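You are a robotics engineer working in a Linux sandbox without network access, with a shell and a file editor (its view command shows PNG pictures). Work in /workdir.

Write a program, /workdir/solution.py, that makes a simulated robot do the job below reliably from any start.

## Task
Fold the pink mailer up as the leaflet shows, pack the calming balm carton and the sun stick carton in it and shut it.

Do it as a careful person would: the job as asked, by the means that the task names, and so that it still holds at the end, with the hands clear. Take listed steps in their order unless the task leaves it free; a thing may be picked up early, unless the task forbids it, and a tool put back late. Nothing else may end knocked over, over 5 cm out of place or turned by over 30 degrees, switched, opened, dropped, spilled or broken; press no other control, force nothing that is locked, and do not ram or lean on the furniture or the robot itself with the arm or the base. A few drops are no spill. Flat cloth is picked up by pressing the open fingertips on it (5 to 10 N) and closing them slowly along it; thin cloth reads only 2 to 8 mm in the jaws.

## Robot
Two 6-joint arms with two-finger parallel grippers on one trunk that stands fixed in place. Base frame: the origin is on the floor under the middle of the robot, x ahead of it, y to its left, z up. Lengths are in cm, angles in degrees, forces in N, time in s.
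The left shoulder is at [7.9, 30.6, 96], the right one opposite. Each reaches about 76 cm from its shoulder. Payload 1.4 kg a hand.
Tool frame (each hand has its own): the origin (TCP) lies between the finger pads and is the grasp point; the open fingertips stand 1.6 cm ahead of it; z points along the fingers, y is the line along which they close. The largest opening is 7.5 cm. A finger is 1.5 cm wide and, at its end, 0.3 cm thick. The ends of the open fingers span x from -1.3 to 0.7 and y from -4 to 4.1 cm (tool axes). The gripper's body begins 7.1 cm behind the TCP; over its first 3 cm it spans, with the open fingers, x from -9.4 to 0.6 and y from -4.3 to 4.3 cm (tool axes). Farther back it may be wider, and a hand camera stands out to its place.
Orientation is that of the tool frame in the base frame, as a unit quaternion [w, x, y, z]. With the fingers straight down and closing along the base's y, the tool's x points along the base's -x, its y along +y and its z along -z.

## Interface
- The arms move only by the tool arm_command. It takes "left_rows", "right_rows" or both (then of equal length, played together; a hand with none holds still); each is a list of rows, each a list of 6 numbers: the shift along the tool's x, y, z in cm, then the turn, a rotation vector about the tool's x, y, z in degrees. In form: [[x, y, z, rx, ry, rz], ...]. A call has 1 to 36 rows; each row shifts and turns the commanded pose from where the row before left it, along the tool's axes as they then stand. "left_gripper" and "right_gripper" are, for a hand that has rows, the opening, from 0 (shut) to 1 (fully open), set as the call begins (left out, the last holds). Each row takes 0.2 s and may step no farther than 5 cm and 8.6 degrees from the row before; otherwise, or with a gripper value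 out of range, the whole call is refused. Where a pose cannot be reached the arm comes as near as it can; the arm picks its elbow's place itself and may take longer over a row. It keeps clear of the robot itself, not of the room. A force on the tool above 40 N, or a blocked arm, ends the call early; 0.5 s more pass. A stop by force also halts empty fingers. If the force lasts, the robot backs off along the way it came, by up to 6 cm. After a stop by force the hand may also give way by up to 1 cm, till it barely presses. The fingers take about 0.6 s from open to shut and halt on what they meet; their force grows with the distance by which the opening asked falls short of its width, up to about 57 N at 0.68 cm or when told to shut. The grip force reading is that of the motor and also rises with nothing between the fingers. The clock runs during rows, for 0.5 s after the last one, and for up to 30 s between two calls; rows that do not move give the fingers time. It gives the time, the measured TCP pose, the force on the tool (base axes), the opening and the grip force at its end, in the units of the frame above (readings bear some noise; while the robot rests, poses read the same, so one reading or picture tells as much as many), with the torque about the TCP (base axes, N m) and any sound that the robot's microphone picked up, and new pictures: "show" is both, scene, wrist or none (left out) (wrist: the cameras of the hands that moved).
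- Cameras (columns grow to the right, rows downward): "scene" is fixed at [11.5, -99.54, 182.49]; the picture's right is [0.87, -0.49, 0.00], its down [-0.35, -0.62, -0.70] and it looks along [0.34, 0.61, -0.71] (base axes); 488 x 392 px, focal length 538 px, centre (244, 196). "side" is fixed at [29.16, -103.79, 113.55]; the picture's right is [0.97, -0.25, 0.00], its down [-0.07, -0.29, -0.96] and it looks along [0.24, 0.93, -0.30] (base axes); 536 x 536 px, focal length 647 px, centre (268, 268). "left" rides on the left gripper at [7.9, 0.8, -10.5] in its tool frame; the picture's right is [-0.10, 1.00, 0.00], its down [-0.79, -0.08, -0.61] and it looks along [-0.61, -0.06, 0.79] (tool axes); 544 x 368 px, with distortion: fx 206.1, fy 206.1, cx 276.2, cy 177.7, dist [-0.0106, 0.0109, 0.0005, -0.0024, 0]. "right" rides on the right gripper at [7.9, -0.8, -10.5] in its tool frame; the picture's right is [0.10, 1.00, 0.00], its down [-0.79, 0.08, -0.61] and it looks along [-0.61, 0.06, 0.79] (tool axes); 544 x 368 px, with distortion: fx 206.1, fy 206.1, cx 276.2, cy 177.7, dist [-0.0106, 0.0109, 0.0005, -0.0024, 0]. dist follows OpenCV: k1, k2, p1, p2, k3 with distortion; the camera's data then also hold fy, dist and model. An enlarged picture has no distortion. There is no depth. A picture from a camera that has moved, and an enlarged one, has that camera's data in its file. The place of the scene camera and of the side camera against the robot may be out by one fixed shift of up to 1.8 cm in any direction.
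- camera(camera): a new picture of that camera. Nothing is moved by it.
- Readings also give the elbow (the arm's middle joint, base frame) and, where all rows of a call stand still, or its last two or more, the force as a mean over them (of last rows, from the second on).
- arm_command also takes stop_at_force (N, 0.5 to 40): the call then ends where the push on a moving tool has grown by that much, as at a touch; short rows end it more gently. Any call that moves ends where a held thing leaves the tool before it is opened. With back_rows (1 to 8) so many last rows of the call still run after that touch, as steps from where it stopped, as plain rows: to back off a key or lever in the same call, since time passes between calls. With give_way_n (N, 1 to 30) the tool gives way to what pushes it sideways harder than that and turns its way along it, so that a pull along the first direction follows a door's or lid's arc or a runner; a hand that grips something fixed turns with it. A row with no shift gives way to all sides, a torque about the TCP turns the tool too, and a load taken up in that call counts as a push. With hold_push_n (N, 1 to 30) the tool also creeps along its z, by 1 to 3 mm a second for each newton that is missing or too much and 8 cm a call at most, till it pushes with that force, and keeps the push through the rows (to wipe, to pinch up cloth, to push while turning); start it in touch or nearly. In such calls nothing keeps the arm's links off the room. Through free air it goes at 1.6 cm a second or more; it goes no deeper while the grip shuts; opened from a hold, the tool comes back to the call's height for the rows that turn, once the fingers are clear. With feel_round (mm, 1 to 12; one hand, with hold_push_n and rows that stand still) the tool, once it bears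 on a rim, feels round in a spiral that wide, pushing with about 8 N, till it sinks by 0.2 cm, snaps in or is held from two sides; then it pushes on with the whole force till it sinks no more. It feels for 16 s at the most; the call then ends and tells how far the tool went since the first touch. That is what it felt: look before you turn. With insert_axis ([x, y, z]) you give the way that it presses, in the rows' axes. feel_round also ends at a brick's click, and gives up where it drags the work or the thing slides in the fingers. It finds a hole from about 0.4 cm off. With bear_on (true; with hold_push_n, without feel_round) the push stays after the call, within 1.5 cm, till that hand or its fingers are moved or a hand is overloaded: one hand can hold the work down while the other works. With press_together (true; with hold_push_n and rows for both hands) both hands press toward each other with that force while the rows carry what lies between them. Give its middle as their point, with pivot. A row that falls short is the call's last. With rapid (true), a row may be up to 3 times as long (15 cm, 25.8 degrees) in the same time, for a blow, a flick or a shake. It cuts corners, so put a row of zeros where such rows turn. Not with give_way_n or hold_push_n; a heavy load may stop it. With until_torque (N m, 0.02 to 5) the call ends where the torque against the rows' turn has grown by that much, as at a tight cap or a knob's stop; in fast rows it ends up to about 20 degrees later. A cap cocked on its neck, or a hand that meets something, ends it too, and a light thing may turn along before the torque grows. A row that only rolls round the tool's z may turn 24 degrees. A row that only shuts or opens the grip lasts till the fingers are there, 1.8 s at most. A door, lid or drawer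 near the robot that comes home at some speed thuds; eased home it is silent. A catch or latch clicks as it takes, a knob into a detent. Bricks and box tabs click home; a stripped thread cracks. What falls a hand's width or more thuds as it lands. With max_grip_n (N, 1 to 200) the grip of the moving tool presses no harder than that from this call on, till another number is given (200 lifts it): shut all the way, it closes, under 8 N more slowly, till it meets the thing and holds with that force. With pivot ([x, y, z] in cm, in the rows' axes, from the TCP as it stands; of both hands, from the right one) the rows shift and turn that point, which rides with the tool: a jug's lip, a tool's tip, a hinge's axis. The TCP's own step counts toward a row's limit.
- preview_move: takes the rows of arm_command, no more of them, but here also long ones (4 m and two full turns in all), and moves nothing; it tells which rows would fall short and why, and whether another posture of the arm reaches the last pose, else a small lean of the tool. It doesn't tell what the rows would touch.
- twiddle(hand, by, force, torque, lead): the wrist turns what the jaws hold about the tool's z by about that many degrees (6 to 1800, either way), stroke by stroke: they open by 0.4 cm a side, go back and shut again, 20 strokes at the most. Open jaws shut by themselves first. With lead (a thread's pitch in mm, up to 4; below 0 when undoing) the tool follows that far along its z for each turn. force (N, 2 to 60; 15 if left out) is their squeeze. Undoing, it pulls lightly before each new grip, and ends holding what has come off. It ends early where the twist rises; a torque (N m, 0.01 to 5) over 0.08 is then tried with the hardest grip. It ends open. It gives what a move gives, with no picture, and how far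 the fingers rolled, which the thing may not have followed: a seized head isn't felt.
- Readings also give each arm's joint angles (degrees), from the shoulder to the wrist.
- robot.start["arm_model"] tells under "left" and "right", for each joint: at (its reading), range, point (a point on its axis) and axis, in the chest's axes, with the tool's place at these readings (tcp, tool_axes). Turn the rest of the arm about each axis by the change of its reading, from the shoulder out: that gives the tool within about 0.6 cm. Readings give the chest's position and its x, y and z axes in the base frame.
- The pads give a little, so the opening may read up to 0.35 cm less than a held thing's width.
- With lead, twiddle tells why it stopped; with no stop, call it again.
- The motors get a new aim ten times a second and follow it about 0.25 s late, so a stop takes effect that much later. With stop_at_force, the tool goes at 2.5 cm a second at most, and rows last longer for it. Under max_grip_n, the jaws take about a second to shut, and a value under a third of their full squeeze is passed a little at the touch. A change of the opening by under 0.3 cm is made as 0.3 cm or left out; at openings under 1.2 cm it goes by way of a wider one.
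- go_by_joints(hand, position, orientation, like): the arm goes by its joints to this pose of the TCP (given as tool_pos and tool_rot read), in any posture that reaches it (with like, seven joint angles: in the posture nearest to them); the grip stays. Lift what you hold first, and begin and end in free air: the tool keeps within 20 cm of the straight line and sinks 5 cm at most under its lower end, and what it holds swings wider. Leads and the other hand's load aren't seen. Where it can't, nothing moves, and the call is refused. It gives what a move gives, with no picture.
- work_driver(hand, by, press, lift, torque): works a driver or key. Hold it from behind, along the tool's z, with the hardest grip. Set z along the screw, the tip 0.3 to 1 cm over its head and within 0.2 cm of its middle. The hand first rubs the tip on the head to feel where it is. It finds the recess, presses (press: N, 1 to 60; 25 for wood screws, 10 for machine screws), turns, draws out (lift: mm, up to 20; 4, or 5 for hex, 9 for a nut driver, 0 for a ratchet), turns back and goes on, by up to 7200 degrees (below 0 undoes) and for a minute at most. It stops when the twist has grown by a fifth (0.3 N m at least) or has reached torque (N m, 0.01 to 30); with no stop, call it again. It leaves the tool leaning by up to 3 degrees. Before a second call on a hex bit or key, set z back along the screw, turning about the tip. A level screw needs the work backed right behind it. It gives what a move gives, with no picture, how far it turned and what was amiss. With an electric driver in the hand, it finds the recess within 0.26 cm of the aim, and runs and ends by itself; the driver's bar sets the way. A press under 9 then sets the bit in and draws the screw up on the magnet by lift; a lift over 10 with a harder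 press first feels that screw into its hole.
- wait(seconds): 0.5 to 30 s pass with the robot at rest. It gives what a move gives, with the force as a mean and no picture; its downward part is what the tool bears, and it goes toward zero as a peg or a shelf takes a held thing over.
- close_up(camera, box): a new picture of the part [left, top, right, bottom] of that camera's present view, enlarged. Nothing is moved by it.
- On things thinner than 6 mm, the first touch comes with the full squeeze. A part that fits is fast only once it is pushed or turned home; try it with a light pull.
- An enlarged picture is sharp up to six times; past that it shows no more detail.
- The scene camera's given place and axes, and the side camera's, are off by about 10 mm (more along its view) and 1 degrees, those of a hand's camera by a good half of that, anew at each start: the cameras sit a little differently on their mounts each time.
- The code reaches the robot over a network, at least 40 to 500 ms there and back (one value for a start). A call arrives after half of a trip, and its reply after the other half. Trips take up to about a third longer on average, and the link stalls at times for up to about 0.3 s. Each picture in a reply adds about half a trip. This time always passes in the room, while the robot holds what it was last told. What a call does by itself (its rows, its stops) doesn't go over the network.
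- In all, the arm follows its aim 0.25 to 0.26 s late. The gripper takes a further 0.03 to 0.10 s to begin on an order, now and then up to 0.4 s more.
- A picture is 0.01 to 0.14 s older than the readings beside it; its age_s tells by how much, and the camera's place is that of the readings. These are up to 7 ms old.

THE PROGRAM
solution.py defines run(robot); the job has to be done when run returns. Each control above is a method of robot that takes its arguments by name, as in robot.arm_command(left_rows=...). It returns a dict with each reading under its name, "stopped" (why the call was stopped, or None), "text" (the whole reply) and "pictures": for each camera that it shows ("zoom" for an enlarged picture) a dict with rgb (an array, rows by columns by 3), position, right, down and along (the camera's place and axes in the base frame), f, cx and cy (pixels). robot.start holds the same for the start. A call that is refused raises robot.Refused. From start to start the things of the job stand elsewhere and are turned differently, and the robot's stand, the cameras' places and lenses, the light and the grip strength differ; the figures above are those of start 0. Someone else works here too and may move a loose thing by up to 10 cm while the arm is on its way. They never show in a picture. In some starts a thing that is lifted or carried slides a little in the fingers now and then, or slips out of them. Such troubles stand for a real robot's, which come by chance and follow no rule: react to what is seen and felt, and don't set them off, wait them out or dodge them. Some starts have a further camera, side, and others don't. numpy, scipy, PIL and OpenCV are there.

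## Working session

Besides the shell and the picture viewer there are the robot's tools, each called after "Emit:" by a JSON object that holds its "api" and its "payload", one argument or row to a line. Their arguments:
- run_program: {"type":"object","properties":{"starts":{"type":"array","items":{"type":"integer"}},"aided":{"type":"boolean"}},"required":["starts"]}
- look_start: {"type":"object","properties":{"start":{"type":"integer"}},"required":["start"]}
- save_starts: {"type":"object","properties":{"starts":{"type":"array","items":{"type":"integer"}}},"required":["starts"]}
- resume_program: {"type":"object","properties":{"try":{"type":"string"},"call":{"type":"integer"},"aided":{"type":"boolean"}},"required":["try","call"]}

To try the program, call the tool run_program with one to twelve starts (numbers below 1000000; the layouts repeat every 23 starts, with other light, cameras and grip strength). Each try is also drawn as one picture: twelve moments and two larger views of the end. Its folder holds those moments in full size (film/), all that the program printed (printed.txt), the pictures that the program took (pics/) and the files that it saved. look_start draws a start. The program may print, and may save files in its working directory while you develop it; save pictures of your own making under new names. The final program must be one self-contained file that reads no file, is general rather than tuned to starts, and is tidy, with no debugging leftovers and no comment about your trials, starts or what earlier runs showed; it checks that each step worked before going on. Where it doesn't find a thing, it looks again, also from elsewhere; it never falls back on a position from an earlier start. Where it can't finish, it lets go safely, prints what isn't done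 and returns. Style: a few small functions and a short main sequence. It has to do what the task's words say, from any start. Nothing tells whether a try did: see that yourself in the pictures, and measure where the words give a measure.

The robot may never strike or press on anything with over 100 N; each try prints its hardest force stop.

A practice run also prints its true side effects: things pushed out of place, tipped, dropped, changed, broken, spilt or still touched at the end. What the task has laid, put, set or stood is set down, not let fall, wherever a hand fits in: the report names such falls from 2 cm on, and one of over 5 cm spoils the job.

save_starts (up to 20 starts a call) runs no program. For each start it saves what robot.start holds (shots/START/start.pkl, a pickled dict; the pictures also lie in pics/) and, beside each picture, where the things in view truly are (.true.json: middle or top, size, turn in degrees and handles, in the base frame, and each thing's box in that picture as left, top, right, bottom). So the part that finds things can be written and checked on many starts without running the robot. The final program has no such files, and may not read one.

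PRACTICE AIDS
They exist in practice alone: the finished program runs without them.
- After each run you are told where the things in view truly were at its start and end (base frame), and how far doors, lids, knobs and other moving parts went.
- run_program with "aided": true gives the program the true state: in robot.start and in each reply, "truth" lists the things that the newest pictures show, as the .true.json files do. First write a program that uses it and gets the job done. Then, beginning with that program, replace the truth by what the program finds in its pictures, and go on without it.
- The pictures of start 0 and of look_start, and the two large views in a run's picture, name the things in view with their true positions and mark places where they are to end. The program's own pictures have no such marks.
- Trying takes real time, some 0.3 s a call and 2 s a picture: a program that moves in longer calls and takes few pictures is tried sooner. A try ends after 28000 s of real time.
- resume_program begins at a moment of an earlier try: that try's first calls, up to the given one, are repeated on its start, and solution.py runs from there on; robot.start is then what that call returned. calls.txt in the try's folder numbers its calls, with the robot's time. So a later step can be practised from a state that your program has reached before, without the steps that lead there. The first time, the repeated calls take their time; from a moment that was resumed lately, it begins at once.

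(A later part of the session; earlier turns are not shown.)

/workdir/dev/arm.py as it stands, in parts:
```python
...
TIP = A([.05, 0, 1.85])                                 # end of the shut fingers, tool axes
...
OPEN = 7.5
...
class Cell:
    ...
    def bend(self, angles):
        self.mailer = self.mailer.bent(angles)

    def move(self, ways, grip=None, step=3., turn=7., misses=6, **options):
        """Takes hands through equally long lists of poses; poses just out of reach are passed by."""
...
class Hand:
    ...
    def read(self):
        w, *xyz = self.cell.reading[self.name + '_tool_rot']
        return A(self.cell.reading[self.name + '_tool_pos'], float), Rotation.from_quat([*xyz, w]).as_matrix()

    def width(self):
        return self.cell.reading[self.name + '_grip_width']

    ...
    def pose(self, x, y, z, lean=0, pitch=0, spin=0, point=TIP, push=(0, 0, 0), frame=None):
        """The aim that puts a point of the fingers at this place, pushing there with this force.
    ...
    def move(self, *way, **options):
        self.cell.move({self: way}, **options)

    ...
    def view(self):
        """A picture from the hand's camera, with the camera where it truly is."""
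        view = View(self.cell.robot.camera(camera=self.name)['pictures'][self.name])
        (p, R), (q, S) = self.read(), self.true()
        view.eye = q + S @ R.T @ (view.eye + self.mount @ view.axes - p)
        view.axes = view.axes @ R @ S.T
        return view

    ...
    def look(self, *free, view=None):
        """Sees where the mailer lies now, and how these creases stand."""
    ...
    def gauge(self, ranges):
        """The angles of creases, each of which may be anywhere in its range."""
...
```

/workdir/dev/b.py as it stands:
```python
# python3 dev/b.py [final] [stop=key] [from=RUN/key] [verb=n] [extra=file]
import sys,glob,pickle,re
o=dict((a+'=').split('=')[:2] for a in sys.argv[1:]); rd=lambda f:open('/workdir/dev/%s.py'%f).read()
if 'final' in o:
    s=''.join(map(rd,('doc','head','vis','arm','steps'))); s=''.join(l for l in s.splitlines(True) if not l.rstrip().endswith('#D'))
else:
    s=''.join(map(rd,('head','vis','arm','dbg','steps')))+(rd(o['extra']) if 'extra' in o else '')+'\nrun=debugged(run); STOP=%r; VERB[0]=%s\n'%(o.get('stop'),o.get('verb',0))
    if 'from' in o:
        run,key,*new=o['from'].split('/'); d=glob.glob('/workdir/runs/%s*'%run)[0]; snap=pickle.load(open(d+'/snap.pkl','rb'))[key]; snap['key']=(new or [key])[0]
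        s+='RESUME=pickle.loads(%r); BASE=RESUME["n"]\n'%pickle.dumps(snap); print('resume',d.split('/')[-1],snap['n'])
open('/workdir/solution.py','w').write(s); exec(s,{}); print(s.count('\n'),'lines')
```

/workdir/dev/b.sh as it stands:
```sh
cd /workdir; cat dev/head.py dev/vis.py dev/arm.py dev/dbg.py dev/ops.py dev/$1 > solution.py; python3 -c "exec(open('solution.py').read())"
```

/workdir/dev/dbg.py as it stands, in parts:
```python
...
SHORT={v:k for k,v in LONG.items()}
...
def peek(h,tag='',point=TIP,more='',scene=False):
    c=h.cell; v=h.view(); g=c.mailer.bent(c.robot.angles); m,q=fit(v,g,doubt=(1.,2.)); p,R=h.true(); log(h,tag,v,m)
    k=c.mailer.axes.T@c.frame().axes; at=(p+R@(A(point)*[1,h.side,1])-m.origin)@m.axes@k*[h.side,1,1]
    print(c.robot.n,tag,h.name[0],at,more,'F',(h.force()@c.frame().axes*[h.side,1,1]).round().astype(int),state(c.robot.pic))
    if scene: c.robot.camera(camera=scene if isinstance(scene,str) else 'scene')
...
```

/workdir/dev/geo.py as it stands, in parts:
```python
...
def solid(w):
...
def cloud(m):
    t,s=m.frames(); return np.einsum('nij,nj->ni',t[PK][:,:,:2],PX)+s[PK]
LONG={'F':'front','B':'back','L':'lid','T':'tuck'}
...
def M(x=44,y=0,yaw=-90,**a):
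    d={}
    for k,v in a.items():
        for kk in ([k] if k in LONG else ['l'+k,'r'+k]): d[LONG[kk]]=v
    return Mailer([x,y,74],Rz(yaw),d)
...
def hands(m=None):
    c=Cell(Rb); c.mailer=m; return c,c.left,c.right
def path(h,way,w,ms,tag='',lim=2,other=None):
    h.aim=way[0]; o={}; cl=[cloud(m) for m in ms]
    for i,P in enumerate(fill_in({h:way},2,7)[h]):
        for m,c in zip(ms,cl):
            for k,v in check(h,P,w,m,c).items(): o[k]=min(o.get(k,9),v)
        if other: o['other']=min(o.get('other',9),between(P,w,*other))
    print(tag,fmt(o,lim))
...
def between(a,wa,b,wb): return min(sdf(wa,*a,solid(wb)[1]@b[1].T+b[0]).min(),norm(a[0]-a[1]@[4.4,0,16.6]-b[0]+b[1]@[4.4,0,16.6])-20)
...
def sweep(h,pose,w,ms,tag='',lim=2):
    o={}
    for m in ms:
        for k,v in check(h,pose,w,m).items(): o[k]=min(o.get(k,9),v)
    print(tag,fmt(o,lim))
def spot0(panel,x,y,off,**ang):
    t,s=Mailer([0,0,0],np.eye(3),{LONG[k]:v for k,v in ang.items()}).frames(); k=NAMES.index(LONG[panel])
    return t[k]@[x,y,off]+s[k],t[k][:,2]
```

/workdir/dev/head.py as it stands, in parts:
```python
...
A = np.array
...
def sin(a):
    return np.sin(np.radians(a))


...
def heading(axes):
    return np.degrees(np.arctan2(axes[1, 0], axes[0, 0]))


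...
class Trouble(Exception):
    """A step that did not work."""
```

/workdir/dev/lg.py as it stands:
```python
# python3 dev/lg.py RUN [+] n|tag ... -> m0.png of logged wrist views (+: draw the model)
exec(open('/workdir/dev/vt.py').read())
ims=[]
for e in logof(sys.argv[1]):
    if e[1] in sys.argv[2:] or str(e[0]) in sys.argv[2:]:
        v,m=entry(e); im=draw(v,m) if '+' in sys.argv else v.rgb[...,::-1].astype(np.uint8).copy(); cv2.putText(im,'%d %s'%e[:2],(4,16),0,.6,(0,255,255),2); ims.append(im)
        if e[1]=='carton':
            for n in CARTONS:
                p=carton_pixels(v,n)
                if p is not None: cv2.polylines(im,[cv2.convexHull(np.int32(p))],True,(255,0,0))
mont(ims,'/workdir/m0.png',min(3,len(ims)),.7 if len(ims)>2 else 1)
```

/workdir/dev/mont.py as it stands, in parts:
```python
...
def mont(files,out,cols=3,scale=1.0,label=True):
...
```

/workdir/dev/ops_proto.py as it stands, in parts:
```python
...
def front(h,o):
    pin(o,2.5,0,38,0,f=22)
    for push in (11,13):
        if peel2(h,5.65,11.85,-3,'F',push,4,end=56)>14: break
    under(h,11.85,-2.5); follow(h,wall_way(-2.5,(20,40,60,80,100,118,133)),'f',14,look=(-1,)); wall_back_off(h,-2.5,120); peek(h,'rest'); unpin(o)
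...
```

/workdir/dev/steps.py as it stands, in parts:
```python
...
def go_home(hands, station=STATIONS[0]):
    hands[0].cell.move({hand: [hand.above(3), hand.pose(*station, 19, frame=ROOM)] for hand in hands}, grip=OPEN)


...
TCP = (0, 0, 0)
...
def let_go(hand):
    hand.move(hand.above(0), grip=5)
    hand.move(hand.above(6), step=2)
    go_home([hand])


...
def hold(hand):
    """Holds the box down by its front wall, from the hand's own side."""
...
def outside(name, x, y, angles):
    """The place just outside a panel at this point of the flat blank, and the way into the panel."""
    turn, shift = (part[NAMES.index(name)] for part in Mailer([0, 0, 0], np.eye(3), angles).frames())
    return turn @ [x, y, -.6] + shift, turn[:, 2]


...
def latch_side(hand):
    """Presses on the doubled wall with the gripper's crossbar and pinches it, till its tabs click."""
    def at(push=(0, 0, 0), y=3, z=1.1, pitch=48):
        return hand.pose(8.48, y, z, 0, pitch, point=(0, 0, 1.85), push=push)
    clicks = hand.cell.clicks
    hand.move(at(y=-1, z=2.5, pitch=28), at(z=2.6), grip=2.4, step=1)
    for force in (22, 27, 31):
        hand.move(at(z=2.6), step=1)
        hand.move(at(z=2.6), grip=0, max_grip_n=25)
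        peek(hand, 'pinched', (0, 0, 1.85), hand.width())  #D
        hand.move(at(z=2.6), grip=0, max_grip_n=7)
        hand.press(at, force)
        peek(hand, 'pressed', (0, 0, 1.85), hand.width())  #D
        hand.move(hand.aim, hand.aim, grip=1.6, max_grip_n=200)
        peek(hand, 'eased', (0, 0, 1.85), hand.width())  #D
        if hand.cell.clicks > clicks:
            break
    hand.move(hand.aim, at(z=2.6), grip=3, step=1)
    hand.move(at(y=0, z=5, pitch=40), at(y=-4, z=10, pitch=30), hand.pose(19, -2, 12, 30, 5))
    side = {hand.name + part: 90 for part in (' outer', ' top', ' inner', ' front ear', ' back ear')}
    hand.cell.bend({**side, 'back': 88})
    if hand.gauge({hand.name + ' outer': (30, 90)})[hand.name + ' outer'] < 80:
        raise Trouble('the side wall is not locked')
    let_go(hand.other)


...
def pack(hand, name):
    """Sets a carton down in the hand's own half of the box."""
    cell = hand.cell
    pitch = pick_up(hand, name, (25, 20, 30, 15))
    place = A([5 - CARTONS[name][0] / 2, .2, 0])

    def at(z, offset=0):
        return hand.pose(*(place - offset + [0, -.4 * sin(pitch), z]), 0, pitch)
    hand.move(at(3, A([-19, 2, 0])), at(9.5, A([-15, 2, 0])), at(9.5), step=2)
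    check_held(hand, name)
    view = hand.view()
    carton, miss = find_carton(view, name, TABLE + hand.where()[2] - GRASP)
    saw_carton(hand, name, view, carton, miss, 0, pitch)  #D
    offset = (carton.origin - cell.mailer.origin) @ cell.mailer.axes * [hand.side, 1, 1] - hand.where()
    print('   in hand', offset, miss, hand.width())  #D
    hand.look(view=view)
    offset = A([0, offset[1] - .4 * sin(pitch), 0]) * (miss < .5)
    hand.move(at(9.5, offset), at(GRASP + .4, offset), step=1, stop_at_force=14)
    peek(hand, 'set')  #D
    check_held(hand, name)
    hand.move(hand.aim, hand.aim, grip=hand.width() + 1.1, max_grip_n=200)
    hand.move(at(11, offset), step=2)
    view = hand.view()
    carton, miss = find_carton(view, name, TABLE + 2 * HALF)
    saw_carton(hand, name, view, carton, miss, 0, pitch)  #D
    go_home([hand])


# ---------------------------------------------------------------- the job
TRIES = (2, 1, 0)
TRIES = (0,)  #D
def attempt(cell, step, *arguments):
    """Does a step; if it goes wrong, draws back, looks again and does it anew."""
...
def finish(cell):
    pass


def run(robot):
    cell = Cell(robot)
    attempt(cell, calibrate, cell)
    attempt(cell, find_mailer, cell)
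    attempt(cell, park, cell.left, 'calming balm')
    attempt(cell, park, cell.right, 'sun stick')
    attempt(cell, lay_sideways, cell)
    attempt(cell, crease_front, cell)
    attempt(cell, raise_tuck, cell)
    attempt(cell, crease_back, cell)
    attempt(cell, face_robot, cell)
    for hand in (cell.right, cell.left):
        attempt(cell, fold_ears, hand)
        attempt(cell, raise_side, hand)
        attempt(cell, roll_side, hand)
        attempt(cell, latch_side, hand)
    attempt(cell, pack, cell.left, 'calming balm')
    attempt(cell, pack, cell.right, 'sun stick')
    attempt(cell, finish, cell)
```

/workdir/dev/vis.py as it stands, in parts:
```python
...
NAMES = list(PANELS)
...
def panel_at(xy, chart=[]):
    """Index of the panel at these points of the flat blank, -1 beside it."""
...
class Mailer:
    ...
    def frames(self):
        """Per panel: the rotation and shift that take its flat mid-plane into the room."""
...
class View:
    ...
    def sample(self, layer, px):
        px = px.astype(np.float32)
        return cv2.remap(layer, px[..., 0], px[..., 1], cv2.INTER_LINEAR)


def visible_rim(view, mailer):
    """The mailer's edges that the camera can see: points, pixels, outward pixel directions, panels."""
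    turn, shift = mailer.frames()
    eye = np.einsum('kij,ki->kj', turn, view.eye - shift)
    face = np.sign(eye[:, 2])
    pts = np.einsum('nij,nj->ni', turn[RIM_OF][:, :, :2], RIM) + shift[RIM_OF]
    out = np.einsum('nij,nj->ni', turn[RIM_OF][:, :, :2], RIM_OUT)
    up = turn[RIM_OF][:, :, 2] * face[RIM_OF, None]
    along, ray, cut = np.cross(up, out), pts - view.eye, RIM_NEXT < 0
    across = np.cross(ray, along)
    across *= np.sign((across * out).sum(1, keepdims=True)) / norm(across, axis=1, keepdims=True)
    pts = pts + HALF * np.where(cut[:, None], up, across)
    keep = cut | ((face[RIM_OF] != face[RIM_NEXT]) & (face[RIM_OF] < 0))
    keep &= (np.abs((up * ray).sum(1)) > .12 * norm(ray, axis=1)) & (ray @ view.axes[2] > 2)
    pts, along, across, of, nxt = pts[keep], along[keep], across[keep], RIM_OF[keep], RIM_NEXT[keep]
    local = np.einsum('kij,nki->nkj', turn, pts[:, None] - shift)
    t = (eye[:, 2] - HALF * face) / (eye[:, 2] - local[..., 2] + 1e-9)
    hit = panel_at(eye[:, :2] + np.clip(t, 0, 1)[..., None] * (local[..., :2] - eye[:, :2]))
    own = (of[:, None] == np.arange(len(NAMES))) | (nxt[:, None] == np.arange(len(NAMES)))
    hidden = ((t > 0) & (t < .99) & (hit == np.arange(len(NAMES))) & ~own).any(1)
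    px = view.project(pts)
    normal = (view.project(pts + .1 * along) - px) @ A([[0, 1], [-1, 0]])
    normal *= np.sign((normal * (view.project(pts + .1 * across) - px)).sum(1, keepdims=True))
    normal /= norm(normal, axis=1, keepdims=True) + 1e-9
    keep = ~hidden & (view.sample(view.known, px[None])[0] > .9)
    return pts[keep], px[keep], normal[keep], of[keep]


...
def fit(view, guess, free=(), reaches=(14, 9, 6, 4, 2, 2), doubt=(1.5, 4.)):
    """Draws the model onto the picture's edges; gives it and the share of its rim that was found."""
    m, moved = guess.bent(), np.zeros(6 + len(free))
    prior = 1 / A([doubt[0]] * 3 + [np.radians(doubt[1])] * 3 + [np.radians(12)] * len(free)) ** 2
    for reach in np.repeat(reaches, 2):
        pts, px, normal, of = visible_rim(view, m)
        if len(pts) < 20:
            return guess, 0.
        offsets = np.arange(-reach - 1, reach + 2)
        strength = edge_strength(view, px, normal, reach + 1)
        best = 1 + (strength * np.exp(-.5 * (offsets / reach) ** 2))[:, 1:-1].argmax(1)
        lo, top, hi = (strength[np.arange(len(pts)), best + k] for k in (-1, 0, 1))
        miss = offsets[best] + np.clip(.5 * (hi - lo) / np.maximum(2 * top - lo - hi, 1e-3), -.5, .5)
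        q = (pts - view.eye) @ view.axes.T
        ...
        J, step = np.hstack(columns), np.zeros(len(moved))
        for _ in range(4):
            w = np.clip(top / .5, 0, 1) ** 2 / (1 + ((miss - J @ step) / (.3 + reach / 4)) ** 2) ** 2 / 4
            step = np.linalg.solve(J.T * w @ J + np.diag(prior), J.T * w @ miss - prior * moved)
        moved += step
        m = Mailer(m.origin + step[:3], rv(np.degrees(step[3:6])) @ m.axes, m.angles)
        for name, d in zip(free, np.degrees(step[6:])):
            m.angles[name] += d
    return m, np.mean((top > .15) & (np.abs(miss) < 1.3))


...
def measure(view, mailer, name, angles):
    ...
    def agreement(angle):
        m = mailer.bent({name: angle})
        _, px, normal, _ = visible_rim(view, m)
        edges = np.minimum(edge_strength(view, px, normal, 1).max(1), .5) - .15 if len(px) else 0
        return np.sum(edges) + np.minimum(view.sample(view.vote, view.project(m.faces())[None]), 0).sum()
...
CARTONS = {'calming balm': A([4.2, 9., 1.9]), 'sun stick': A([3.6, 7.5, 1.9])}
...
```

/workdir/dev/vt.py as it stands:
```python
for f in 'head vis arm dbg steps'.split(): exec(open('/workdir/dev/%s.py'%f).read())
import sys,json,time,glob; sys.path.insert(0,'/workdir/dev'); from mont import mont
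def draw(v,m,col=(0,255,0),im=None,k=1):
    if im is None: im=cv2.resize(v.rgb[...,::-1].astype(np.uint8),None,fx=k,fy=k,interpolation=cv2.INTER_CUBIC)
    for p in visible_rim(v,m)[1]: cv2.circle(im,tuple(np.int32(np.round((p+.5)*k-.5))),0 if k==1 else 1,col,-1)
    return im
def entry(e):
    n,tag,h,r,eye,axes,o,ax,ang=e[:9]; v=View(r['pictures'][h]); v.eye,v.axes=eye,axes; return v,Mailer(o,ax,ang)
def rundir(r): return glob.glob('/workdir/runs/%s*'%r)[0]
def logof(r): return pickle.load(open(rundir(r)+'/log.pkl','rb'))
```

Emit:
{"api": "resume_program", "payload": {
  "try": "058_start20",
  "call": 310,
  "aided": true
}}

```text
start 20: the program ran to its end; ended at 616 s after 59 calls; force stops 0; side effects: none; picture: runs/059_start20/film.png
truly, at the start (base frame, cm): pink mailer middle [55.3, 11.8, 74.1], turned 146.0 degrees; calming balm carton middle [54.3, 35.5, 74.9], turned -167.0 degrees; pink mailer inside top [55.1, 11.4, 74.3], turned 146.0 degrees; sun stick carton middle [67.6, -30.8, 74.9], turned -123.0 degrees; pink mailer right inner wall middle [39.5, 22.2, 74.1], turned to 0.0 degrees (shut 90.0, open 0.0); pink mailer right wall top middle [42.4, 20.3, 74.1], turned to 0.0 degrees (shut 90.0, open 0.0); pink mailer tuck flap middle [41.1, -9.7, 74.1], turned to -0.0 degrees (shut 90.0, open 0.0)
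truly, at the end (base frame, cm): pink mailer middle [41.4, -1.4, 74.1], turned -91.0 degrees; calming balm carton middle [42.4, 0.9, 75.2], turned 89.0 degrees; pink mailer inside top [41.8, -1.4, 74.3], turned -91.0 degrees; sun stick carton middle [42.2, -5.0, 75.2], turned -90.0 degrees; pink mailer right wall top middle [41.3, -9.9, 80.5], turned to 88.2 degrees (shut 90.0, open 0.0); pink mailer right lid wing middle [49.9, -11.5, 85.2], turned to 0.0 degrees (shut 90.0, open 0.0); pink mailer right outer wall middle [41.3, -10.2, 77.3], turned to 89.6 degrees (shut 90.0, open 0.0); pink mailer left wall top middle [41.5, 7.2, 80.4], turned to 91.9 degrees (shut 90.0, open 0.0); pink mailer right inner wall middle [41.3, -9.5, 77.4], turned to 91.2 degrees (shut 90.0, open 0.0); pink mailer left outer wall middle [41.5, 7.5, 77.3], turned to 89.6 degrees (shut 90.0, open 0.0); pink mailer left lid wing middle [50.2, 8.6, 85.1], turned to -1.3 degrees (shut 90.0, open 0.0); pink mailer left inner wall middle [41.5, 6.8, 77.3], turned to 87.4 degrees (shut 90.0, open 0.0); pink mailer front wall middle [35.8, -1.3, 77.3], turned to 90.9 degrees (shut 90.0, open 0.0); pink mailer lid middle [50.0, -1.4, 85.1], turned to -30.7 degrees (shut 90.0, open 0.0); pink mailer tuck flap middle [53.4, -1.5, 92.5], turned to 19.4 degrees (shut 90.0, open 0.0); pink mailer back wall middle [47.1, -1.4, 77.3], turned to 89.3 degrees (shut 90.0, open 0.0)
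truly, parts that move: pink mailer right inner wall turns from 90 (shut) to 0 (open) degrees: 0 at the start, 0 to 107.5 on the way, 91.2 at the end; pink mailer right wall top turns from 90 (shut) to 0 (open) degrees: 0 at the start, 0 to 88.2 on the way, 88.2 at the end; pink mailer tuck flap turns from 90 (shut) to 0 (open) degrees: -0 at the start, -0 to 19.4 on the way, 19.4 at the end; pink mailer right front ear turns from 90 (shut) to 0 (open) degrees: 89.7 at the start, 89.5 to 90.6 on the way, 89.5 at the end; pink mailer right outer wall turns from 90 (shut) to 0 (open) degrees: 88.3 at the start, 88.3 to 90.4 on the way, 89.6 at the end; pink mailer front wall turns from 90 (shut) to 0 (open) degrees: 91.3 at the start, 90.3 to 91.3 on the way, 90.9 at the end; pink mailer right back ear turns from 90 (shut) to 0 (open) degrees: 89.2 at the start, 89.2 to 90.2 on the way, 89.5 at the end; pink mailer left front ear turns from 90 (shut) to 0 (open) degrees: -0.1 at the start, -0.1 to 169.2 on the way, 89.5 at the end
== latch_side.2 310 t507
314 pinched l [8.8 1.8 3. ] 2.13 F [ 3 -5  2] # lW=94 lI=68
   press 11 20
318 pressed l [8.6 2.7 1.7] 2.51 F [ 3 -7 20] # lI=70
320 eased l [8.9 2.7 1.7] 2.19 F [ 5 -7 25] # M41.5,-1.8 y-92 t0 lW=85 lI=81
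323 pinched l [9.2 2.8 1.8] 0.89 F [0 1 2] # M41.3,-1.4 y-90 t0 lW=74 lI=107
  ~ 325 heard: click, click
   press 12 27
327 pressed l [9.6 1.7 1.9] 0.95 F [ 5 -8 27] # lBE=90 lO=90 lI=90
329 eased l [9.3 1.8 1.9] 1.67 F [ 2 -7 26] # lI=88
332 latch_side l q0.55 d0.5,2  # lW=92
   gauge lO 88(90)
== pack.1 335 t548
339 cal miss 0.35 err [-0.2 -0.5] -1 (0, 25)
341 cal miss 0.31 err [-0.1 -0.7] -2 (0, 25)
346 cal miss 0.42 err [-0.3  0.3] -4 (0, 25)
   in hand [-0.1 -0.5 -0.7] 0.4161974474187957 4.08
346 pack l q0.45 d0.8,2  
348 set l [2.5 0.8 2.1]  F [-1  0  1] # M41.4,-1.3 y-91 t0 
351 cal miss 0.52 err [1.7 0.3] -0 (0, 25)
== pack.2 352 t583
356 sun miss 0.19 err [-0.7 -1. ] -3 (0, 25)
358 sun miss 0.19 err [-0.6 -0.9] -1 (0, 25)
363 sun miss 0.19 err [-0.3  0.7] -1 (0, 25)
   in hand [ 0.   0.5 -0.7] 0.1900233376290911 3.56
363 pack r q0.47 d0.8,3  
365 set r [ 3.9 -0.1  1.4]  F [0 0 2] 
368 sun miss 0.43 err [1.3 0.5] -2 (0, 25)
== finish.1 369 t616
```

```bash
cd /workdir && python3 dev/lg.py 059 + 332 346 348 351 363 365 368
```

```text
(no output)
```

View /workdir/m0.png

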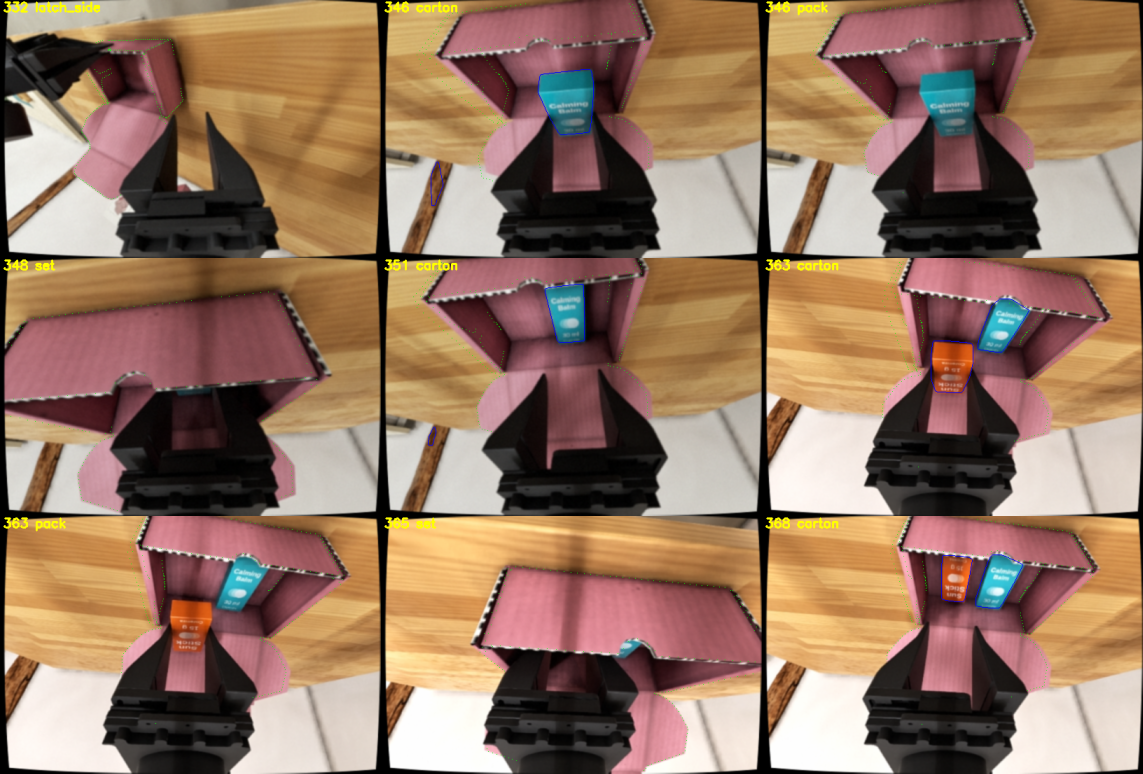

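```bash
cd /workdir
python3 - <<'E'
s=open('dev/vis.py').read()
s=s.replace('''    """The mailer's edges that the camera can see: points, pixels, outward pixel directions, panels."""''',
'''    """The mailer's edges that the camera can see: points, pixels, outward pixel directions, panels,
    and whether they stand out against the room."""''')
s=s.replace("""np.clip(t, 0, 1)[..., None]""","""np.clip(t, 0, 4)[..., None]""")
s=s.replace("""    hidden = ((t > 0) & (t < .99) & (hit == np.arange(len(NAMES))) & ~own).any(1)
""","""    in_line = (t > 0) & (hit == np.arange(len(NAMES))) & ~own
""")
s=s.replace("""    keep = ~hidden & (view.sample(view.known, px[None])[0] > .9)
    return pts[keep], px[keep], normal[keep], of[keep]""","""    keep = ~(in_line & (t < .99)).any(1) & (view.sample(view.known, px[None])[0] > .9)
    return pts[keep], px[keep], normal[keep], of[keep], ~in_line.any(1)[keep]""")
s=s.replace("""        pts, px, normal, of = visible_rim(view, m)""","""        pts, px, normal, of, clear = visible_rim(view, m)""")
s=s.replace("""    return m, np.mean((top > .15) & (np.abs(miss) < 1.3))""","""    return m, np.average((top > .15) & (np.abs(miss) < 1.3), weights=clear + .1)""")
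s=s.replace("""        _, px, normal, _ = visible_rim(view, m)""","""        _, px, normal, *_ = visible_rim(view, m)""")
open('dev/vis.py','w').write(s)
E
cat > dev/t4.py <<'E'
exec(open('/workdir/dev/vt.py').read())
for r in sys.argv[1:]:
    o=[]
    for e in logof(r):
        if e[1] in('carton',): continue
        v,m=entry(e); o.append('%d %s %.2f'%(e[0],e[1],fit(v,m,doubt=(1.,2.))[1]))
    print(r,' | '.join(o))
E
python3 dev/t4.py 059 058 051
```

```text
059 314 pinched 0.73 | 318 pressed 0.40 | 320 eased 0.37 | 323 pinched 0.43 | 327 pressed 0.49 | 329 eased 0.79 | 332 latch_side 0.72 | 346 pack 0.60 | 348 set 0.68 | 363 pack 0.47 | 365 set 0.84
058 250 pressed 0.72 | 252 eased 0.78 | 255 latch_side 0.90 | 261 bring_to_bench 0.91 | 266 held 0.94 | 268 see_side 0.77 | 271 e90 0.78 | 273 e160 0.64 | 276 see_side 0.78 | 279 e90 0.80 | 281 e160 0.72 | 284 see_side 0.76 | 287 lifted 0.86 | 290 under 0.87 | 296 t3 0.90 | 297 raise_side 0.79 | 310 t8 0.88 | 318 pressed 0.47 | 320 eased 0.55 | 325 pressed 0.60 | 327 eased 0.86
051 113 pin 0.97 | 120 peel 0.54 | 129 peel 0.54 | 140 see_flap 0.72 | 142 pin 0.76 | 153 t0 0.52 | 155 t1 0.54 | 158 t2 0.93 | 160 t3 0.90 | 162 t4 0.89 | 165 t5 0.52 | 169 t6 0.63 | 172 t7 0.78 | 174 t8 0.55 | 178 crease_back 0.84
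```

```bash
cd /workdir && cat > dev/t5.py <<'E'
exec(open('/workdir/dev/vt.py').read())
ims=[]
for e in logof(sys.argv[1]):
    if str(e[0]) in sys.argv[2:] and e[1]!='carton':
        v,m=entry(e); m,q=fit(v,m,doubt=(1.,2.)); im=draw(v,m,k=2); ims.append(im); print(e[0],q,m.origin,heading(m.axes),{SHORT[k]:(round(a),round(e[9].get(k,0))) for k,a in m.angles.items() if k!='base'})
mont(ims,'/workdir/m0.png',1,1)
E
python3 dev/t5.py 059 363
```

```text
363 0.4656000000000002 [41.5 -0.3 73.6] -92.4458617148341 {'F': (90, 91), 'B': (88, 89), 'L': (-33, -31), 'T': (22, 19), 'rG': (0, 0), 'rBE': (90, 90), 'rFE': (90, 90), 'rO': (87, 90), 'rW': (90, 88), 'rI': (90, 91), 'lG': (0, -1), 'lBE': (90, 90), 'lFE': (90, 90), 'lO': (88, 90), 'lW': (90, 92), 'lI': (90, 87)}
```

View /workdir/m0.png

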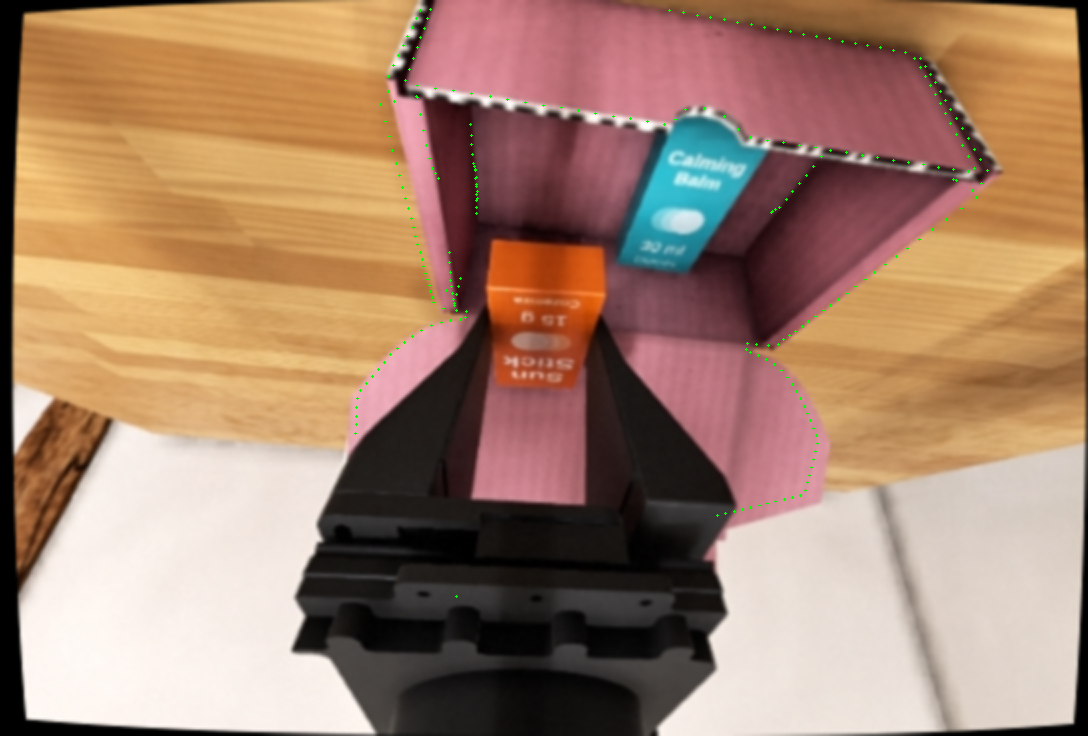

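```bash
cd /workdir && cat > dev/g10.py <<'E'
exec(open('/workdir/dev/geo.py').read())
box=dict(F=90,B=90,FE=90,BE=90,O=90,W=90,I=90); Z=(0,0,0)
for X in (41,42.5):
  c,L,R=hands(M(X)); hp=L.pose(3,-5.65,4.3,47,0,90,point=Z); print('X',X)
  for lean in (45,):
    for Lk,T in ((-40,19),(-31,19),(-28,70),(-25,112),(-20,115)):
        m=M(X,0,-90,**box,L=Lk,T=T); p,_=spot0('T',5.7,26,0,B=90,L=Lk,T=T)
        P=R.pose(*p,lean,max(T+Lk,-12),-90,point=Z); sweep(R,P,.3,[m],('tuck',Lk,T,'h%.0f'%between(P,.3,hp,.3)),2)
  for L0 in (-31,-12):
    for G_,dL in ((-30,0),(0,0),(40,22),(80,25),(125,20)):
        m=M(X,0,-90,**box,L=L0+dL,T=57,rG=max(G_,0)); p,_=spot0('rG',7.72+3.8,17.9,-.6,B=90,L=L0+dL,rG=G_)
        P=R.pose(*p,58,np.clip(L0+dL,-12,10),-90,point=(.05,-3.75,1.85)); sweep(R,P,7.5,[m],('wing',L0+dL,G_,'h%.0f'%between(P,7.5,hp,.3)),2)
        if G_==80: sweep(L,hp,.3,[M(X,0,-90,**box,L=L0+dL,T=57,G=92)],'   holder',2)
  bs=L.pose(4.5,6.5,2.5,52,-3)
  sweep(L,bs,0,[M(X,0,-90,**box,L=k,T=57,G=92) for k in (-25,0,60)],'backstop',2)
  for Lk,T,pit in ((-20,57,-5),(-5,57,0),(20,80,10),(35,100,25),(50,118,35),(60,120,35),(68,112,35)):
    m=M(X,0,-90,**box,L=Lk,T=T,G=92); p,_=spot0('T',0,22.91+3.8,-.4,B=90,L=Lk,T=T)
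    P=R.pose(*p,30,pit,90); sweep(R,P,0,[m],('close',Lk,T,p,'h%.0f'%between(P,0,bs,0)),2)
E
python3 dev/g10.py
```

```text
X 41
('tuck', -40, 19, 'h5') T:-0.3 reach:0.6 L:1.3 q4:1.7
('tuck', -31, 19, 'h5') T:-0.0 L:1.3
('tuck', -28, 70, 'h5') T:-0.0 L:1.3 rG:1.9
('tuck', -25, 112, 'h5') T:-0.0 rG:0.6 q4:1.0 L:1.0
('tuck', -20, 115, 'h5') q4:-2.0 T:-0.0 rG:0.5 L:1.0
('wing', -31, -30, 'h5') rG:0.8 reach:1.6
('wing', -31, 0, 'h5') rG:-0.5
('wing', -9, 40, 'h5') rG:0.1
('wing', -6, 80, 'h5') rG:0.3
   holder F:-0.0 lW:1.1 lI:1.1 lFE:1.6 lO:1.6
('wing', -11, 125, 'h5') rG:0.4
('wing', -12, -30, 'h5') rG:1.6
('wing', -12, 0, 'h5') rG:-0.0
('wing', 10, 40, 'h5') rG:0.1
('wing', 13, 80, 'h5') rG:0.3
   holder lG:-0.3 F:-0.0 T:0.5 lW:1.1 lI:1.1 lFE:1.6 lO:1.6
('wing', 8, 125, 'h5') rG:0.4
backstop L:-0.0 lG:-0.0 lO:-0.0 B:0.0 lBE:0.2 lW:0.5 lI:0.5
('close', -20, 57, array([ 0. ,  7.4, 20. ]), 'h5') reach:-0.9 q4:-0.8 T:0.0
('close', -5, 57, array([ 0. ,  3.9, 20. ]), 'h5') T:0.0
('close', 20, 80, array([ 0. , -1.9, 16.5]), 'h5') T:0.0
('close', 35, 100, array([ 0. , -3.6, 13. ]), 'h5') T:0.0
('close', 50, 118, array([ 0. , -3.9,  9.9]), 'h5') T:0.0 L:1.9
('close', 60, 120, array([ 0. , -4.2,  8.1]), 'h5') T:0.0 L:1.3 F:1.9
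('close', 68, 112, array([ 0. , -4.9,  6.8]), 'h5') T:0.0 F:0.6 L:1.3
X 42.5
('tuck', -40, 19, 'h5') reach:-0.8 q4:-0.6 T:-0.3 L:1.3
('tuck', -31, 19, 'h5') T:-0.0 reach:0.7 L:1.3 q4:1.5
('tuck', -28, 70, 'h5') T:-0.0 L:1.3 rG:1.9
('tuck', -25, 112, 'h5') T:-0.0 rG:0.6 L:1.0 q4:1.7
('tuck', -20, 115, 'h5') q4:-1.3 T:-0.0 rG:0.5 L:1.0
('wing', -31, -30, 'h5') reach:0.1 rG:0.8 q4:1.3
('wing', -31, 0, 'h5') rG:-0.5 reach:1.5
('wing', -9, 40, 'h5') rG:0.1
('wing', -6, 80, 'h5') rG:0.3
   holder F:-0.0 lW:1.1 lI:1.1 lFE:1.6 lO:1.6
('wing', -11, 125, 'h5') rG:0.4
('wing', -12, -30, 'h5') rG:1.6 reach:1.6
('wing', -12, 0, 'h5') rG:-0.0
('wing', 10, 40, 'h5') rG:0.1
('wing', 13, 80, 'h5') rG:0.3
   holder lG:-0.3 F:-0.0 T:0.5 lW:1.1 lI:1.1 lFE:1.6 lO:1.6
('wing', 8, 125, 'h5') rG:0.4
backstop L:-0.0 lG:-0.0 lO:-0.0 B:0.0 lBE:0.2 lW:0.5 lI:0.5
('close', -20, 57, array([ 0. ,  7.4, 20. ]), 'h5') reach:-2.1 q4:-0.7 T:0.0
('close', -5, 57, array([ 0. ,  3.9, 20. ]), 'h5') T:0.0
('close', 20, 80, array([ 0. , -1.9, 16.5]), 'h5') T:0.0
('close', 35, 100, array([ 0. , -3.6, 13. ]), 'h5') T:0.0
('close', 50, 118, array([ 0. , -3.9,  9.9]), 'h5') T:0.0 L:1.9
('close', 60, 120, array([ 0. , -4.2,  8.1]), 'h5') T:0.0 L:1.3 F:1.9
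('close', 68, 112, array([ 0. , -4.9,  6.8]), 'h5') T:0.0 F:0.6 L:1.3
```

```bash
cd /workdir && cat > dev/pv.py <<'E'
# preview of wrist views: pv([(hand,pose,mailer,tag)])
exec(open('/workdir/dev/geo.py').read())
import sys; sys.path.insert(0,'/workdir/dev'); from mont import mont
def pv(items,w=7.5,scale=.6,cols=3):
    ims=[]
    for h,(p,R),m,tag in items:
        s=h.side; eye=p+R@[7.9,-.8*s,-10.5]; ax=A([[.1*s,1,0],[-.79,.08*s,-.61],[-.61,.06*s,.79]])@R.T
        pr=lambda P:(lambda q:A([276,178])+206*q[...,:2]/np.maximum(q[...,2:],.3))((P-eye)@ax.T)
        im=np.full((368,544,3),(90,160,200),np.uint8); t,sh=m.frames()
        g=np.stack(np.meshgrid(np.arange(-22.2,22.3,.12),np.arange(-12,29,.12)),-1).reshape(-1,2); k=panel_at(g); g=g[k>=0]; k=k[k>=0]
        P=np.einsum('nij,nj->ni',t[k][:,:,:2],g)+sh[k]; col=np.c_[120+(k*37)%90,90+(k*53)%70,170+(k*29)%80]
        solid(w); d=_S[w][0]; H=(np.argwhere((d<0)&(d>-.25))*G+LO); H=H[H[:,2]>-9]@R.T+p
        P=np.r_[P,H]; col=np.r_[col,np.full((len(H),3),30)]; z=(P-eye)@ax[2]; o=np.argsort(-z); o=o[z[o]>1]; u=np.int32(pr(P[o]))
        for (a,b),c_,zz in zip(u,col[o],z[o]):
            if -5<a<550 and -5<b<375: r=int(22/zz)+1; im[max(b-r,0):max(b+r,0),max(a-r,0):max(a+r,0)]=c_
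        cv2.putText(im,str(tag),(4,18),0,.6,(0,255,255),2); ims.append(im)
    mont(ims,'/workdir/m0.png',cols,scale)
box=dict(F=90,B=90,FE=90,BE=90,O=90,W=90,I=90); Z=(0,0,0)
E
cat > dev/g11.py <<'E'
exec(open('/workdir/dev/pv.py').read())
c,L,R=hands(M(41)); m=M(41,0,-90,**box,L=-20,T=57,rG=90); m2=M(41,0,-90,**box,L=66,T=105,G=90)
it=[]
for mm,o in ((m,(19,-2,12,30,5,0)),(m,(20,0,20,40,15,0)),(m,(19,4,20,45,0,-90)),(m,(17,-2,17,40,20,60)),(m,(16,-3,22,30,20,90)),(m,(14,-3,22,30,30,30)),(m2,(16,-3,14,30,20,90)),(m2,(12,-7,14,30,30,45)),(m2,(4,-8,13,30,35,90))):
    P=R.pose(*o); sweep(R,P,7.5,[mm],o,2); it.append((R,P,mm,o))
pv(it)
E
python3 dev/g11.py
```

```text
(19, -2, 12, 30, 5, 0) 
(20, 0, 20, 40, 15, 0) 
(19, 4, 20, 45, 0, -90) 
(17, -2, 17, 40, 20, 60) 
(16, -3, 22, 30, 20, 90) 
(14, -3, 22, 30, 30, 30) 
(16, -3, 14, 30, 20, 90) 
(12, -7, 14, 30, 30, 45) 
(4, -8, 13, 30, 35, 90) 
```

View /workdir/m0.png

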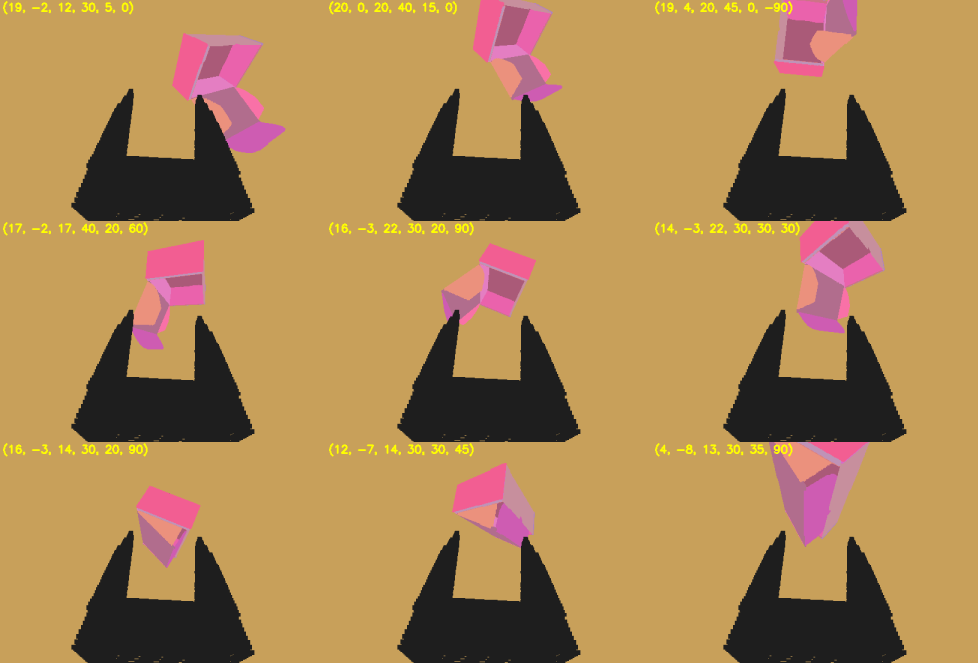

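```bash
cd /workdir && cat > dev/g11.py <<'E'
exec(open('/workdir/dev/pv.py').read())
c,L,R=hands(M(41)); m=M(41,0,-90,**box,L=-20,T=57,G=90); m2=M(41,0,-90,**box,L=90,T=90,G=90); m3=M(41,0,-90,**box,L=-31,T=19,G=0)
it=[]
for mm,o in ((m,(0,-4,22,0,20,0)),(m,(0,-3,24,0,10,0)),(m,(0,-4,19,0,25,0)),(m3,(0,-4,22,0,20,0)),(m2,(0,-4,22,0,20,0)),(m2,(0,-4,14,0,20,0))):
    P=R.pose(*o); sweep(R,P,7.5,[mm],o,3); it.append((R,P,mm,o))
pv(it)
E
python3 dev/g11.py
```

```text
(0, -4, 22, 0, 20, 0) 
(0, -3, 24, 0, 10, 0) q4:-0.6 reach:1.2
(0, -4, 19, 0, 25, 0) 
(0, -4, 22, 0, 20, 0) 
(0, -4, 22, 0, 20, 0) 
(0, -4, 14, 0, 20, 0) 
```

View /workdir/m0.png

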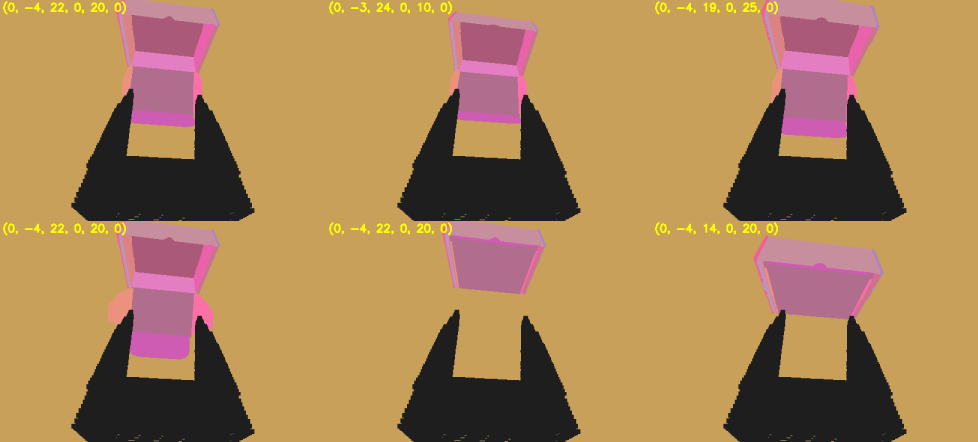

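```bash
cd /workdir && python3 - <<'E'
s=open('dev/steps.py').read()
s=s.replace("""    hand.move(at(y=-1, z=2.5, pitch=28), at(z=2.6), grip=2.4, step=1)
    for force in (22, 27, 31):
        hand.move(at(z=2.6), step=1)
        hand.move(at(z=2.6), grip=0, max_grip_n=25)
        peek(hand, 'pinched', (0, 0, 1.85), hand.width())  #D
        hand.move(at(z=2.6), grip=0, max_grip_n=7)
""","""    hand.move(at(y=-1, z=3.2, pitch=28), at(z=3.2), grip=3, step=1)
    for force in (22, 25, 28, 31):
        hand.move(at(z=3.2), step=1)
        hand.move(at(z=3.7), at(z=4.2), at(z=4.2), at(z=4.2), grip=0, max_grip_n=25)
        peek(hand, 'pinched', (0, 0, 1.85), hand.width())  #D
        hand.move(at(z=3.2), grip=0, max_grip_n=7)
""")
s=s.replace("""        raise Trouble('the side wall is not locked')
""","""        raise Trouble('the side wall is not locked')
    hand.cell.bend({**side, 'back': 90})
""")
s=s.replace("""    place = A([5 - CARTONS[name][0] / 2, .2, 0])""","""    place = A([5 - CARTONS[name][0] / 2, 0, 0])""")
s=s.replace("""    hand.look(view=view)
    offset = A([0, offset[1] - .4 * sin(pitch), 0]) * (miss < .5)
""","""    hand.look('lid', view=view)
    offset = A([0, .6 * (offset[1] - .4 * sin(pitch)), 0]) * (miss < .5)
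""")
s=s.replace("""# ---------------------------------------------------------------- the job
""","""# ---------------------------------------------------------------- wings, tuck flap and lid
def see_flaps(hand):
    \"\"\"The angles of the open lid and its flaps, seen from the front.\"\"\"
    hand.move(hand.pose(16, -8, 22, 0, 25), hand.pose(0, -5, 20, 0, 28), grip=0)
    angles = hand.gauge({'lid': (-50, 30), 'left wing': (-9, 120), 'right wing': (-9, 120), 'tuck': (0, 90)})
    hand.move(hand.pose(16, -8, 22, 0, 25))
    return angles


def see_lid(hand):
    hand.move(hand.pose(20, -1, 17, 40, 10), grip=0)
    return hand.gauge({'lid': (-50, 50)})['lid']


def crease_tuck(hand):
    \"\"\"Pinches the tuck flap by its corner and bends it over, leaving it spring enough to hold the lid.\"\"\"
    def at(lid, tuck, away=0):
        place, into = outside('tuck', 5.7 + .75 * away, 26 + .65 * away, {'back': 90, 'lid': lid, 'tuck': tuck})
        return hand.pose(*(place + .6 * into), 49, np.clip(lid + tuck, -10, 84), -90, TCP)
    lid, tuck = see_lid(hand), hand.cell.mailer.angles['tuck']
    hand.move(hand.pose(20, 4, 24, 49, 0, -60), at(lid, tuck, 7), at(lid, tuck, 3), at(lid, tuck), grip=OPEN)
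    hand.move(hand.aim, grip=0, max_grip_n=20)
    peek(hand, 'pinched', TCP, hand.width())  #D
    if not .1 < hand.width() < .7:
        raise Trouble('the tuck flap is not in the hand')
    hand.move(*[at(-29, angle) for angle in np.linspace(tuck, 113, 8)], hand.aim if 0 else at(-29, 113), turn=5)
    peek(hand, 'bent', TCP)  #D
    hand.move(*[at(-29, angle) for angle in (100, 85, 70, 60)], turn=5)
    hand.move(hand.aim, hand.aim, grip=OPEN, max_grip_n=200)
    hand.move(at(-29, 60, 7), hand.pose(20, 2, 22, 49, 10, -60))
    hand.cell.bend({'tuck': 58})


def fold_wing(hand):
    \"\"\"Swings a wing in with one open finger and pinches it flat on the lid, for it springs back by half.\"\"\"
    start, wing = see_lid(hand), hand.cell.mailer.angles[hand.name + ' wing']

    def at(angle, radius=3.9):
        lid = start + np.interp(angle - wing, (0, 40, 80, 125), (0, 18, 22, 18))     # the lid gives way
        place, _ = outside('right wing', 7.72 + radius, 17.9, {'back': 90, 'lid': lid, 'right wing': angle})
        return hand.pose(*place, 58, np.clip(lid, -12, 10), -90, (.05, -OPEN / 2, 1.85))
    hand.move(at(wing - 18, 12), at(wing - 25, 8), at(wing - 30, 4.5), grip=OPEN)
    for angle in np.linspace(wing - 10, 135, 8):
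        hand.move(at(angle), step=1.2)
        peek(hand, 'w%d' % angle, (.05, -OPEN / 2, 1.85))  #D
    hand.move(hand.aim, grip=0, max_grip_n=25)
    hand.move(*[hand.aim] * 5)
    peek(hand, 'flat', TIP, hand.width())  #D
    hand.move(at(135), at(135), grip=OPEN, max_grip_n=200)
    hand.move(at(110), at(85), at(60, 6), at(40, 12), step=1.5)
    hand.cell.bend({hand.name + ' wing': 92, 'lid': start + 10})


def crease_flaps(cell):
    for _ in range(6):
        angles = see_flaps(cell.right)
        jobs = [(hand, fold_wing) for hand in (cell.right, cell.left) if angles[hand.name + ' wing'] < 84]
        jobs = [(cell.right, crease_tuck)] * int(angles['tuck'] < 40) + jobs
        if not jobs:
            return
        hand, job = jobs[0]
        go_home([cell.right])
        hold(hand.other)
        job(hand)
        go_home([hand])
        let_go(hand.other)
    raise Trouble("the lid's flaps do not stay in")


# ---------------------------------------------------------------- the job
""")
s=s.replace("hand.aim if 0 else at(-29, 113)","at(-29, 113)")
s=s.replace("""    attempt(cell, finish, cell)""","""    attempt(cell, crease_flaps, cell)
    attempt(cell, finish, cell)""")
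open('dev/steps.py','w').write(s)
E
cat > dev/x2.py <<'E'
_cf=crease_flaps
def crease_flaps(cell):
    cell.bend({'back':90,'left outer':90,'right outer':90}); _cf(cell)
E
python3 dev/b.py from=059/finish.1/crease_flaps.1 verb=0 extra=x2
```

```text
resume 059_start20 369
1199 lines
```

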